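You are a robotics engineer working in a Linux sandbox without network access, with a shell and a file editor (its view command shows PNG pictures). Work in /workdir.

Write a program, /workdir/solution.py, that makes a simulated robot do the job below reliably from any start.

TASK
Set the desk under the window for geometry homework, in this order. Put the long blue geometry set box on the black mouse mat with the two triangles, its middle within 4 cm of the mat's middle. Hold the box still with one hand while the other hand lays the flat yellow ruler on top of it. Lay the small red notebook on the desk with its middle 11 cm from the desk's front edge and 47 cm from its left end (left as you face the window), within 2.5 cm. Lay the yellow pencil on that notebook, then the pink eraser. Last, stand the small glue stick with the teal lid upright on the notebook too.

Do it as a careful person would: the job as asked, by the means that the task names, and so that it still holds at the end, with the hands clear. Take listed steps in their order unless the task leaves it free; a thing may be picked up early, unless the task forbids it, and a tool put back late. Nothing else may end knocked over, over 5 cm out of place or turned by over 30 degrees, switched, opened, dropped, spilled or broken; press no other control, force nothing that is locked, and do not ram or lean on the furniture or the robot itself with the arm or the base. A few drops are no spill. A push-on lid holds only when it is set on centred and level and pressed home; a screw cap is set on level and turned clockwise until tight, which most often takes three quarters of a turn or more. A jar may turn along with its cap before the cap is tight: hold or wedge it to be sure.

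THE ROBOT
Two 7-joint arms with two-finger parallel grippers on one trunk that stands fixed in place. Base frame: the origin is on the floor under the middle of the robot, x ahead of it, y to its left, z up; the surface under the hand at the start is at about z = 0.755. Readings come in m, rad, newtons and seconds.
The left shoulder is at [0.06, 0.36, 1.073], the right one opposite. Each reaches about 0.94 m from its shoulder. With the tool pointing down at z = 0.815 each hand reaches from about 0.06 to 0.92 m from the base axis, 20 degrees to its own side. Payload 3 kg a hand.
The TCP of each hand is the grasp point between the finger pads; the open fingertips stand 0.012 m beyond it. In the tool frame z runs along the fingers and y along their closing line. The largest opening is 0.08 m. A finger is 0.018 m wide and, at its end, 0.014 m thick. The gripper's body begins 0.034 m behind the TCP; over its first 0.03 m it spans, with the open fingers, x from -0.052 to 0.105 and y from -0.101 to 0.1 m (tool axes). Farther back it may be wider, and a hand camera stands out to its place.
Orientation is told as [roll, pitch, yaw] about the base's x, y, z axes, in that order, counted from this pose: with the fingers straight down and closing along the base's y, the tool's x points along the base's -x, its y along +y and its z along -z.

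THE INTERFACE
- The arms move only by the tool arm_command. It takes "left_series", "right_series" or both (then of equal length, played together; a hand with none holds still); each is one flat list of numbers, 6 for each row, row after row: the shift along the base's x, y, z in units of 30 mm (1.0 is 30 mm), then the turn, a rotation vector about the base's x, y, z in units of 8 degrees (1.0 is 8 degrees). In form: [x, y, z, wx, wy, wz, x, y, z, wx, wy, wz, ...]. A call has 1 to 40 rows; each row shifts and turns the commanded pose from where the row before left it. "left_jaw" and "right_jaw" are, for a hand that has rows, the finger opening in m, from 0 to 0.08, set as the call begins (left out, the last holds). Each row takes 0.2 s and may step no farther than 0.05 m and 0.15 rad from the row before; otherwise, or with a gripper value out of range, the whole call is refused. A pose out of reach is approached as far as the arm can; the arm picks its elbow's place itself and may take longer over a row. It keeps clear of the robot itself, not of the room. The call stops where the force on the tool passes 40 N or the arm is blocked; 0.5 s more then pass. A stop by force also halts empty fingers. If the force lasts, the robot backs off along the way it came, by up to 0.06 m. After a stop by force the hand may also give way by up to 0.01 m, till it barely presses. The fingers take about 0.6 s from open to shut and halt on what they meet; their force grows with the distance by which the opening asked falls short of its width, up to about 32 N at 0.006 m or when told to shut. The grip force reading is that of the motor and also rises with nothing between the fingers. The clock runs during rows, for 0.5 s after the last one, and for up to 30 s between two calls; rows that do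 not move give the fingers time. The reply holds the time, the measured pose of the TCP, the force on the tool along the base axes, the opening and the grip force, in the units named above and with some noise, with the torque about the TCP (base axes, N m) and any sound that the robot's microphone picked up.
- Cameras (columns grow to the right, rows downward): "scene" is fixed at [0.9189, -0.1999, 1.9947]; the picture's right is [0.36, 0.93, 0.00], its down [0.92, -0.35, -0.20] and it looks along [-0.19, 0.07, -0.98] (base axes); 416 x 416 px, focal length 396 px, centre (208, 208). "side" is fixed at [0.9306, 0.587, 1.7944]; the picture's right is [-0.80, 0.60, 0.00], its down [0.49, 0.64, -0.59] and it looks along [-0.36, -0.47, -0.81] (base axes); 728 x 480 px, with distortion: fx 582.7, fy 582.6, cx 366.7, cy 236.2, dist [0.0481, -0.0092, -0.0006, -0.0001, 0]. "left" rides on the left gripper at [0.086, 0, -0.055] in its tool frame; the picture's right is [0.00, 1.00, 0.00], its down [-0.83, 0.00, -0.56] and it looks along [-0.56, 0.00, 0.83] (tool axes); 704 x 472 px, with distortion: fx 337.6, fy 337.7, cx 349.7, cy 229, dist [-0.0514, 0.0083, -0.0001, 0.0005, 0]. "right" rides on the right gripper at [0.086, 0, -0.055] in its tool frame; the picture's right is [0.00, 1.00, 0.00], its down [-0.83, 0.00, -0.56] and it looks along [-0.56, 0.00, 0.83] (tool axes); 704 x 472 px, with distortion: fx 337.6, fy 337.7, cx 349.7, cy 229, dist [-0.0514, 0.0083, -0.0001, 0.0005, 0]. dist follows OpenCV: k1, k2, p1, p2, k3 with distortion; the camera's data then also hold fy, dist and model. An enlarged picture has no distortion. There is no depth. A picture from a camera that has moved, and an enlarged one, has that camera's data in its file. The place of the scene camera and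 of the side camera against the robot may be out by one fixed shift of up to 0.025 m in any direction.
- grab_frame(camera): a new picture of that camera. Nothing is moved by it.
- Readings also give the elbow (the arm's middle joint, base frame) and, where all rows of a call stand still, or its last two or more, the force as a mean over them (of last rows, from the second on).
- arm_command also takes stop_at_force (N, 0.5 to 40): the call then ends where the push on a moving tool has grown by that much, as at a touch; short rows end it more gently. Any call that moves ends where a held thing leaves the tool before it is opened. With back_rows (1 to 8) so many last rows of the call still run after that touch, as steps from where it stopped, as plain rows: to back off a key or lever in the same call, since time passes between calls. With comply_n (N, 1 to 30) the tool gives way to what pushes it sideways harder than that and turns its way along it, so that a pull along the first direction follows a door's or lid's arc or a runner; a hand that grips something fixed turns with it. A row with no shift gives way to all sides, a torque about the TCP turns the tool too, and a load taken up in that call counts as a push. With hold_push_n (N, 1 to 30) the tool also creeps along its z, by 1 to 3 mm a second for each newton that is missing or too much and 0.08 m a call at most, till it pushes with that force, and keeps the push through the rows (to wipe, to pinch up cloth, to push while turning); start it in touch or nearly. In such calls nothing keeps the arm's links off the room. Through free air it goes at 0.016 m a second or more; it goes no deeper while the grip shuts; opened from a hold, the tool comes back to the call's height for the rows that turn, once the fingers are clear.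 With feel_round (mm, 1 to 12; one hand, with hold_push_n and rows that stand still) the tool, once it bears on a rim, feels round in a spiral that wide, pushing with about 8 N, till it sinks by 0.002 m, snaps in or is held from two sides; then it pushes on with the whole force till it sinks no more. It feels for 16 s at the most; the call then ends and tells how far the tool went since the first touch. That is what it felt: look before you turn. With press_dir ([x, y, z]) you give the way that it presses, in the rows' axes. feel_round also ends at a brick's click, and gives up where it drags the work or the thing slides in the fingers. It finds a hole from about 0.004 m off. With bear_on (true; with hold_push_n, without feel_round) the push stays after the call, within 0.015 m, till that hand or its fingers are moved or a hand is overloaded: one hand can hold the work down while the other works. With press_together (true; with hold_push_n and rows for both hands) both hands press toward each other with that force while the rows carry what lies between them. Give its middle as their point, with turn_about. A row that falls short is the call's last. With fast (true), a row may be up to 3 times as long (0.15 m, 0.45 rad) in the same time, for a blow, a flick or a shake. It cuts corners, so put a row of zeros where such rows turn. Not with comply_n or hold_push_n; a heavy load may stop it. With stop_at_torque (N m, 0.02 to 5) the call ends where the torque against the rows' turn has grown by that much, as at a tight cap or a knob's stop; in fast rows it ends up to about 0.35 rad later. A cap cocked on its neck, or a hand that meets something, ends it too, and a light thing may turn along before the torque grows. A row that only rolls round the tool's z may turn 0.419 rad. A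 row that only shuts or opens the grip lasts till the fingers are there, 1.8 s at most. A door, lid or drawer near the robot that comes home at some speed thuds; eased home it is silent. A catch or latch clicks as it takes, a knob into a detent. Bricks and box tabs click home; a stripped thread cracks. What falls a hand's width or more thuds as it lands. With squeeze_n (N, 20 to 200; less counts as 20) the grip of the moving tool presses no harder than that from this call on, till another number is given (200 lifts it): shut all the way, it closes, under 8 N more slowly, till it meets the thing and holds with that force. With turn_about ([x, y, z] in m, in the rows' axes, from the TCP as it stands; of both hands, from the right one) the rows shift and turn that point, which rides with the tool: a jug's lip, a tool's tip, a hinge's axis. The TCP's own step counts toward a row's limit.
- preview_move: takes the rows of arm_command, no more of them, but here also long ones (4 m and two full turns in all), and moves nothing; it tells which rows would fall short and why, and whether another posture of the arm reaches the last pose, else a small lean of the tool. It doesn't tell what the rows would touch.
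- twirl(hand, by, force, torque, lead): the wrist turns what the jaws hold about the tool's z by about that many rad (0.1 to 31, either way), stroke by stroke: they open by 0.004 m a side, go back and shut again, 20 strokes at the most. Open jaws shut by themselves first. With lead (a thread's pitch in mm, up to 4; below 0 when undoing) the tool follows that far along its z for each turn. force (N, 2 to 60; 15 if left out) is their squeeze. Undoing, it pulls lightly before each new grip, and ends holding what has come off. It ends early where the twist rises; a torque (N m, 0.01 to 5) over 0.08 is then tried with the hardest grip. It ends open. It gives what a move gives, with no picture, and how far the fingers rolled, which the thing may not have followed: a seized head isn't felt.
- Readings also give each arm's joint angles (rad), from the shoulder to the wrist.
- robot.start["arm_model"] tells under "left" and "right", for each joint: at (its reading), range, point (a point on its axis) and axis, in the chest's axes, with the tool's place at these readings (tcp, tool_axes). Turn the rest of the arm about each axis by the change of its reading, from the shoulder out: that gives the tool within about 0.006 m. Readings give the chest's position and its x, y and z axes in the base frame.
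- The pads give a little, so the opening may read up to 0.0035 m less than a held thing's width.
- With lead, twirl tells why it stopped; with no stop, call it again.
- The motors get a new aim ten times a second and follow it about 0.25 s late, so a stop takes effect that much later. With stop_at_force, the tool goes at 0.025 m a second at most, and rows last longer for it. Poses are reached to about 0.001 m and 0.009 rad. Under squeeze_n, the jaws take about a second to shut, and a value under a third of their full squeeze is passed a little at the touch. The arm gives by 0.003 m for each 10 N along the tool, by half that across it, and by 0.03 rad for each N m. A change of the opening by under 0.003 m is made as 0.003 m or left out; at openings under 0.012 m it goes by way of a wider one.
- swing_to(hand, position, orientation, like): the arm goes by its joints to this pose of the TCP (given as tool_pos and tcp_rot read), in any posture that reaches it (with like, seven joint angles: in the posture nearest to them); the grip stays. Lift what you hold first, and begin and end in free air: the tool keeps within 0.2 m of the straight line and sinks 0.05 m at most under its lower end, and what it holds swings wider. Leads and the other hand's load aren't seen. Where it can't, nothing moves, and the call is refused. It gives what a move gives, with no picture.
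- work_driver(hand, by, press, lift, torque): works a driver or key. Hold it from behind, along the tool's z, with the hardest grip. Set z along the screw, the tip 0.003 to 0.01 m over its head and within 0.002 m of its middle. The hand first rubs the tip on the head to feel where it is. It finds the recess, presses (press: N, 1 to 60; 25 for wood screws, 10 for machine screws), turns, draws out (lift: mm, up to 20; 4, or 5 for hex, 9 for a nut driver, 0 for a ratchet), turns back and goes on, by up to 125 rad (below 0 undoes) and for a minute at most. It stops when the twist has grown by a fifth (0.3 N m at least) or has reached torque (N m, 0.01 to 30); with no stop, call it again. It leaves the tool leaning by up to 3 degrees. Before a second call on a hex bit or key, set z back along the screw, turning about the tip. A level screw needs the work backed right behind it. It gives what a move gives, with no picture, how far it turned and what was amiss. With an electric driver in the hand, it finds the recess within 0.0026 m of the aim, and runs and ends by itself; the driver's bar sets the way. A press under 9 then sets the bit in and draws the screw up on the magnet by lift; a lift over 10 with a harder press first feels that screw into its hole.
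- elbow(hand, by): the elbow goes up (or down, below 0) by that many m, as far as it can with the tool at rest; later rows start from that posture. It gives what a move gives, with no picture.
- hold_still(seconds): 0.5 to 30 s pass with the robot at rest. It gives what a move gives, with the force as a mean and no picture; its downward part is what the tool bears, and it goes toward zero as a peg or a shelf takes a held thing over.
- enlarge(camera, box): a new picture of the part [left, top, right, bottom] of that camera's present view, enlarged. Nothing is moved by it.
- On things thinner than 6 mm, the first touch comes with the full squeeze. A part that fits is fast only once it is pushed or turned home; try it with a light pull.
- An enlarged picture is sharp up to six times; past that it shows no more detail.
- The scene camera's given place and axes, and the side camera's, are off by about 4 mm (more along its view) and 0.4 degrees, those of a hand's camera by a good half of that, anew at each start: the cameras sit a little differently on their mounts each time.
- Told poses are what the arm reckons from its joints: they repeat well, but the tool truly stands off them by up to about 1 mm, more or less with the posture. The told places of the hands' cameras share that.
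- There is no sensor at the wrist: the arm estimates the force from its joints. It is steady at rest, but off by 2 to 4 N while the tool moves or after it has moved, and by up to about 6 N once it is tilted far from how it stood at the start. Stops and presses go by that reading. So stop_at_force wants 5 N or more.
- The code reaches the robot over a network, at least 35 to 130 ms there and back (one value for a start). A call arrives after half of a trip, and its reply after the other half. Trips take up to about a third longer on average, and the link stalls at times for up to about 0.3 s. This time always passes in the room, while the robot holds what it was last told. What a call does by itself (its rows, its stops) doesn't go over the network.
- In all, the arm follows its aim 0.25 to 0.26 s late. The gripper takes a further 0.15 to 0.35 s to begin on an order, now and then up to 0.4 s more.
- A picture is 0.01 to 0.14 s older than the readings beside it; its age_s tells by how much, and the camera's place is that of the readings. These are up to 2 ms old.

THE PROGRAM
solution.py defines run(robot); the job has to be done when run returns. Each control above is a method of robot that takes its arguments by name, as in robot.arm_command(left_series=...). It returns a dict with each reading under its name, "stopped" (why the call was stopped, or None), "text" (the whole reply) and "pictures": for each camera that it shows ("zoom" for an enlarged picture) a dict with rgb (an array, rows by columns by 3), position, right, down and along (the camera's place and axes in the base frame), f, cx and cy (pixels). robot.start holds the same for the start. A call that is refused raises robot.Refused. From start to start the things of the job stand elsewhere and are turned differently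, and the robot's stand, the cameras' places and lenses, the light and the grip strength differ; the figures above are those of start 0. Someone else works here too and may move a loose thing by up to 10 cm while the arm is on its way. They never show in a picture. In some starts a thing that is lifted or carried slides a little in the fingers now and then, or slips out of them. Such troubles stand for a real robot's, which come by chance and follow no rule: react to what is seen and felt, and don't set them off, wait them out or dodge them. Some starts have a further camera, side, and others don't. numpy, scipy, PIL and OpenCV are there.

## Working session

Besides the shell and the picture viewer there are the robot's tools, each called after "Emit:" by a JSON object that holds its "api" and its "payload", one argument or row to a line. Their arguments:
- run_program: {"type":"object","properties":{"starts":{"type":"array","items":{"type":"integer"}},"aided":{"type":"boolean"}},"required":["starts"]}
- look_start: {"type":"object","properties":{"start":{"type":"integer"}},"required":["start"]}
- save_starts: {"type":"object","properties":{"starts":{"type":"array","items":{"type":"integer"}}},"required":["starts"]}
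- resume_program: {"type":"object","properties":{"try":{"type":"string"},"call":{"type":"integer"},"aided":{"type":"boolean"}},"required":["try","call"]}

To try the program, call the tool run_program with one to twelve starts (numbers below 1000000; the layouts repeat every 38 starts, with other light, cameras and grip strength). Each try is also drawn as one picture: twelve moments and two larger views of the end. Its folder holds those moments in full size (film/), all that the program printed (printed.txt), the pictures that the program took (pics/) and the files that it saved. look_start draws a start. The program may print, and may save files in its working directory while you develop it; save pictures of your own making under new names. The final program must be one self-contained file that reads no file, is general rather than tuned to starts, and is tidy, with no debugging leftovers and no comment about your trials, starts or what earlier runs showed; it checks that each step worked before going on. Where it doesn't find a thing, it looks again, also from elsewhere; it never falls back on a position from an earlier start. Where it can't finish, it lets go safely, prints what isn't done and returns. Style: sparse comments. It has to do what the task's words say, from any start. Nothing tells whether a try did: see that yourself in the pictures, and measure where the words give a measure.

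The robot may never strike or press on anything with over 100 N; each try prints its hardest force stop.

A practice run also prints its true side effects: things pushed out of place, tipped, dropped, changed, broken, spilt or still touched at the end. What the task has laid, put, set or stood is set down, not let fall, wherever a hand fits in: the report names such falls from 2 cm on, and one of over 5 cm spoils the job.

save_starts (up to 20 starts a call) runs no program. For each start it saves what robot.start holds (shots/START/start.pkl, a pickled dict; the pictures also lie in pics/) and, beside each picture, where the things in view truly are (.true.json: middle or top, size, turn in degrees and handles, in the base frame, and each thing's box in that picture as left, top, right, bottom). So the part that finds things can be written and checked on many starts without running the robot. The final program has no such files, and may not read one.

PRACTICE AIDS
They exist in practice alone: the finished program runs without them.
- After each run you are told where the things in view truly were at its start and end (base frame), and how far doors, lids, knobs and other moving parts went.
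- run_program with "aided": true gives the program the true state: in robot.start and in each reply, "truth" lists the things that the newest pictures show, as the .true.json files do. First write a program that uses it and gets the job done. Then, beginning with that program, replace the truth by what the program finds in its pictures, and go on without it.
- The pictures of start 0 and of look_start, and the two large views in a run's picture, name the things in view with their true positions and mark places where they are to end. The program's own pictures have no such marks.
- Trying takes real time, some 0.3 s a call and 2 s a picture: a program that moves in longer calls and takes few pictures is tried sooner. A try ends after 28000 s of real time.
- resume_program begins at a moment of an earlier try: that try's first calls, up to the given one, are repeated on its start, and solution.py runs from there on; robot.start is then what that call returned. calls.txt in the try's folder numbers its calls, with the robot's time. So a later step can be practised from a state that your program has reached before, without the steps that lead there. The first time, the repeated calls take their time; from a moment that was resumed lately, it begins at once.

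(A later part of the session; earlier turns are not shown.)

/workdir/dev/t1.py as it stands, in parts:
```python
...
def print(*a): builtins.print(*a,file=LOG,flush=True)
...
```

```bash
cd /workdir; cp dev/final_v5.py solution.py; grep -h -A1 "drag/touch_down" runs/*/log.txt | grep -v '^--' | cut -c1-200 | tail -24
```

```text
 277.1    drag/touch_down right [0.5273, 0.0849, 0.7742] [0.0, -0.0, 1.0] F [-1.1, -0.4, 2.6] w 0.0398 0.1  STOP row 19 (right hand): touch; the commanded pose now  err [-0.001, 0.0, 0.005, 0.0, -0.11
 286.4    set_aside/drag right [0.5273, -0.107, 0.7674] [0.0, 0.0, 1.0] F [-3.4, 0.9, 6.8] w 0.0397 0.1  DRIFT [-0.0013, 0.0011, -0.0068, 0.0, 0.0, 0.1935]
 321.8    drag/touch_down right [0.5313, 0.0699, 0.7739] [0.0, -0.0, 3.0] F [-1.3, 0.0, 1.5] w 0.0397 0.1  STOP row 19 (right hand): touch; the commanded pose now  err [0.001, 0.001, 0.004, 0.115, -0.
 330.0    set_aside/drag right [0.5312, -0.1055, 0.7674] [0.0, -0.0, 3.0] F [-0.9, 4.0, 5.0] w 0.039 0.1  DRIFT [0.003, 0.0027, -0.0065, 0.0, -0.1719, 0.5061]
 197.6    drag/touch_down left [0.61, 0.3399, 0.8285] [0.0, 0.0, 1.0] F [-0.7, 1.8, 0.1] w 0.0416 0.1  STOP row 19 (left hand): touch; the commanded pose now l err [0.001, 0.0, 0.005, 0.115, 0.0, -0.0
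 202.7    lay_notebook/drag left [0.62, 0.2377, 0.8282] [0.0, -0.0, 0.0] F [0.2, 2.7, 6.8] w 0.0413 0.1 
 126.7    drag/touch_down left [0.6108, 0.4341, 0.8283] [0.0, -0.0, 1.0] F [0.9, 0.5, 1.0] w 0.04 0.1  STOP row 19 (left hand): touch; the commanded pose now l err [0.001, -0.0, 0.005, 0.0, -0.115, 0.
 131.9    lay_notebook/drag left [0.6199, 0.3325, 0.8283] [0.0, -0.0, 0.0] F [-1.2, 1.0, 7.0] w 0.04 0.0 
 128.1    drag/touch_down left [0.5884, 0.3391, 0.8277] [0.0, 0.0, 2.0] F [0.2, -0.3, 1.6] w 0.0399 0.1  STOP row 19 (left hand): touch; the commanded pose now l err [0.0, 0.0, 0.004, 0.401, 0.115, 0.
 133.3    lay_notebook/drag left [0.5977, 0.2362, 0.8275] [0.0, -0.0, 0.0] F [-0.9, 2.2, 6.2] w 0.0395 0.0 
  38.9    drag/touch_down left [0.5898, 0.3393, 0.8287] [0.0, 0.0, 2.0] F [1.2, -0.2, 2.0] w 0.04 0.1  STOP row 22 (left hand): touch; the commanded pose now l err [-0.0, 0.0, 0.005, 0.0, 0.115, -0.04
  44.0    lay_notebook/drag left [0.6, 0.2363, 0.8283] [0.0, -0.0, 0.0] F [-0.2, -0.3, 7.6] w 0.04 0.0 
  41.0    drag/touch_down left [0.5373, 0.3384, 0.8282] [0.0, 0.0, 3.0] F [-2.3, 0.4, 0.7] w 0.04 0.0  STOP row 22 (left hand): touch; the commanded pose now l err [0.001, -0.001, 0.005, 0.0, 0.115, -
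  46.3    lay_notebook/drag left [0.5496, 0.2383, 0.8279] [0.0, -0.0, 0.0] F [-2.6, 2.9, 7.3] w 0.0398 0.1 
  58.2    drag/touch_down left [0.5417, 0.266, 0.8281] [0.0, -0.0, -2.0] F [-0.7, 1.6, 0.7] w 0.04 0.0  STOP row 22 (left hand): touch; the commanded pose now l err [-0.0, -0.001, 0.005, 0.115, -0.115
  60.4    lay_notebook/drag left [0.5498, 0.239, 0.8279] [0.0, -0.0, 0.0] F [-2.9, 4.6, 9.1] w 0.0398 0.0 
  39.5    drag/touch_down left [0.5398, 0.3874, 0.8282] [0.0, 0.0, 2.0] F [0.1, 0.2, 0.2] w 0.0415 0.1  STOP row 21 (left hand): touch; the commanded pose now l err [-0.0, -0.001, 0.005, 0.172, 0.172,
  44.7    lay_notebook/drag left [0.5487, 0.2853, 0.8281] [0.0, 0.0, 0.0] F [0.6, 3.8, 8.1] w 0.0415 0.0 
  56.5    drag/touch_down left [0.5459, 0.3139, 0.8282] [0.0, 0.0, -1.0] F [0.1, 0.6, 1.6] w 0.04 0.1  STOP row 20 (left hand): touch; the commanded pose now l err [0.001, -0.001, 0.005, 0.0, 0.115, 0
  58.7    lay_notebook/drag left [0.5503, 0.2852, 0.8282] [0.0, -0.0, 0.0] F [1.2, 4.8, 6.9] w 0.04 0.0 
  40.5    drag/touch_down left [0.5603, 0.3876, 0.8284] [0.0, 0.0, 2.0] F [1.2, 2.0, 1.1] w 0.04 0.0  STOP row 22 (left hand): touch; the commanded pose now l err [-0.0, 0.0, 0.005, 0.0, 0.115, -0.131
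  45.7    lay_notebook/drag left [0.5705, 0.2853, 0.8283] [0.0, -0.0, 0.0] F [1.4, 3.3, 5.5] w 0.04 0.0 
  41.6    drag/touch_down left [0.6609, 0.3845, 0.8285] [-0.0, 0.0, 2.0] F [1.1, 0.6, 1.2] w 0.0401 0.1  STOP row 22 (left hand): touch; the commanded pose now l err [0.001, -0.001, 0.005, -0.115, 0.1
  46.8    lay_notebook/drag left [0.6706, 0.2812, 0.8285] [0.0, -0.0, 0.0] F [2.2, 0.6, 3.9] w 0.0401 0.1 
```

```bash
cd /workdir; cmp solution.py dev/final_v5.py && cmp solution.py runs/044_start3030/solution.py && echo "solution.py is the tested file"; python -m pyflakes solution.py 2>&1 | head -5; python -c "import solution; print('imports ok')"; grep -nE "open\(|pickle|truth|imwrite|imread|sleep|start [0-9]" solution.py; grep -n "print(" solution.py; grep -nE "^\s*#" solution.py
```

```text
solution.py is the tested file
python3.13: No module named pyflakes
imports ok
1097:            print(f"Trying again: {mishap}.")
1134:        print(f"Stopped: {trouble}.")
1137:    print(f"Not done: {undone}." if undone else "The desk is set.")
233:# For each thing: its colour, the size of the part at its top that has it, and the least fit that counts.
297:        # Reflections on the varnish are pale too, but dimmer than pale things.
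379:        # Blur shrinks a coloured patch by a few pixels.
417:# What each thing may lie on, other than the desk.
427:# A hand, its place from the desk's front left corner, and its yaw.
466:                    # The top's rounded rim shows a little short of its true edge.
518:        # The window is mirrored in the strip of desk behind the mat.
526:            # The workbooks have yellow stripes on their covers.
540:        # The mat has a yellow line on it, but a bent one.
575:            # Seen from the side, the box hides too much of the mat.
601:# For each thing: how high over its foot it is gripped, the offsets along it, and the openings to come with.
610:# The box is a carton, so the fingers close only to just under its width.
613:# Along the notebook to the left, and across it toward the robot.
698:        # On the box, a fingertip has to find the top beside the thing.
734:        # Found twice at the same place from above, it is only hard to see from here.
979:        # It is too wide for the jaws, so it is slid over the edge of the pile and taken by its faces.
1011:        # The lower finger raises it the rest of the way to 45 degrees as the jaws shut.
1018:        # Its lower end creeps to the left while the upper one is let down.
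```

View /workdir/runs/044_start3030/film.png

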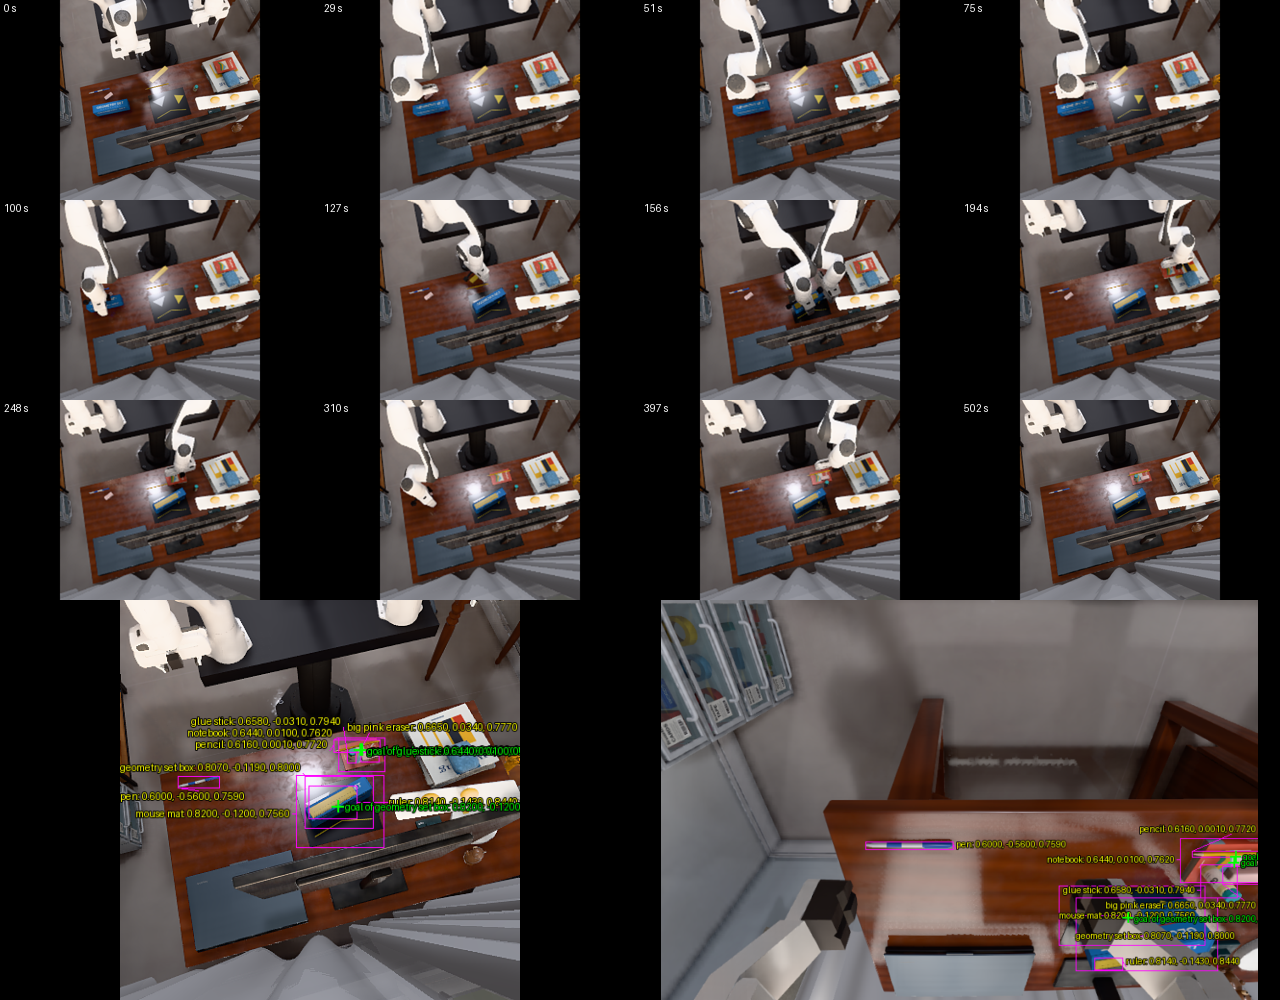

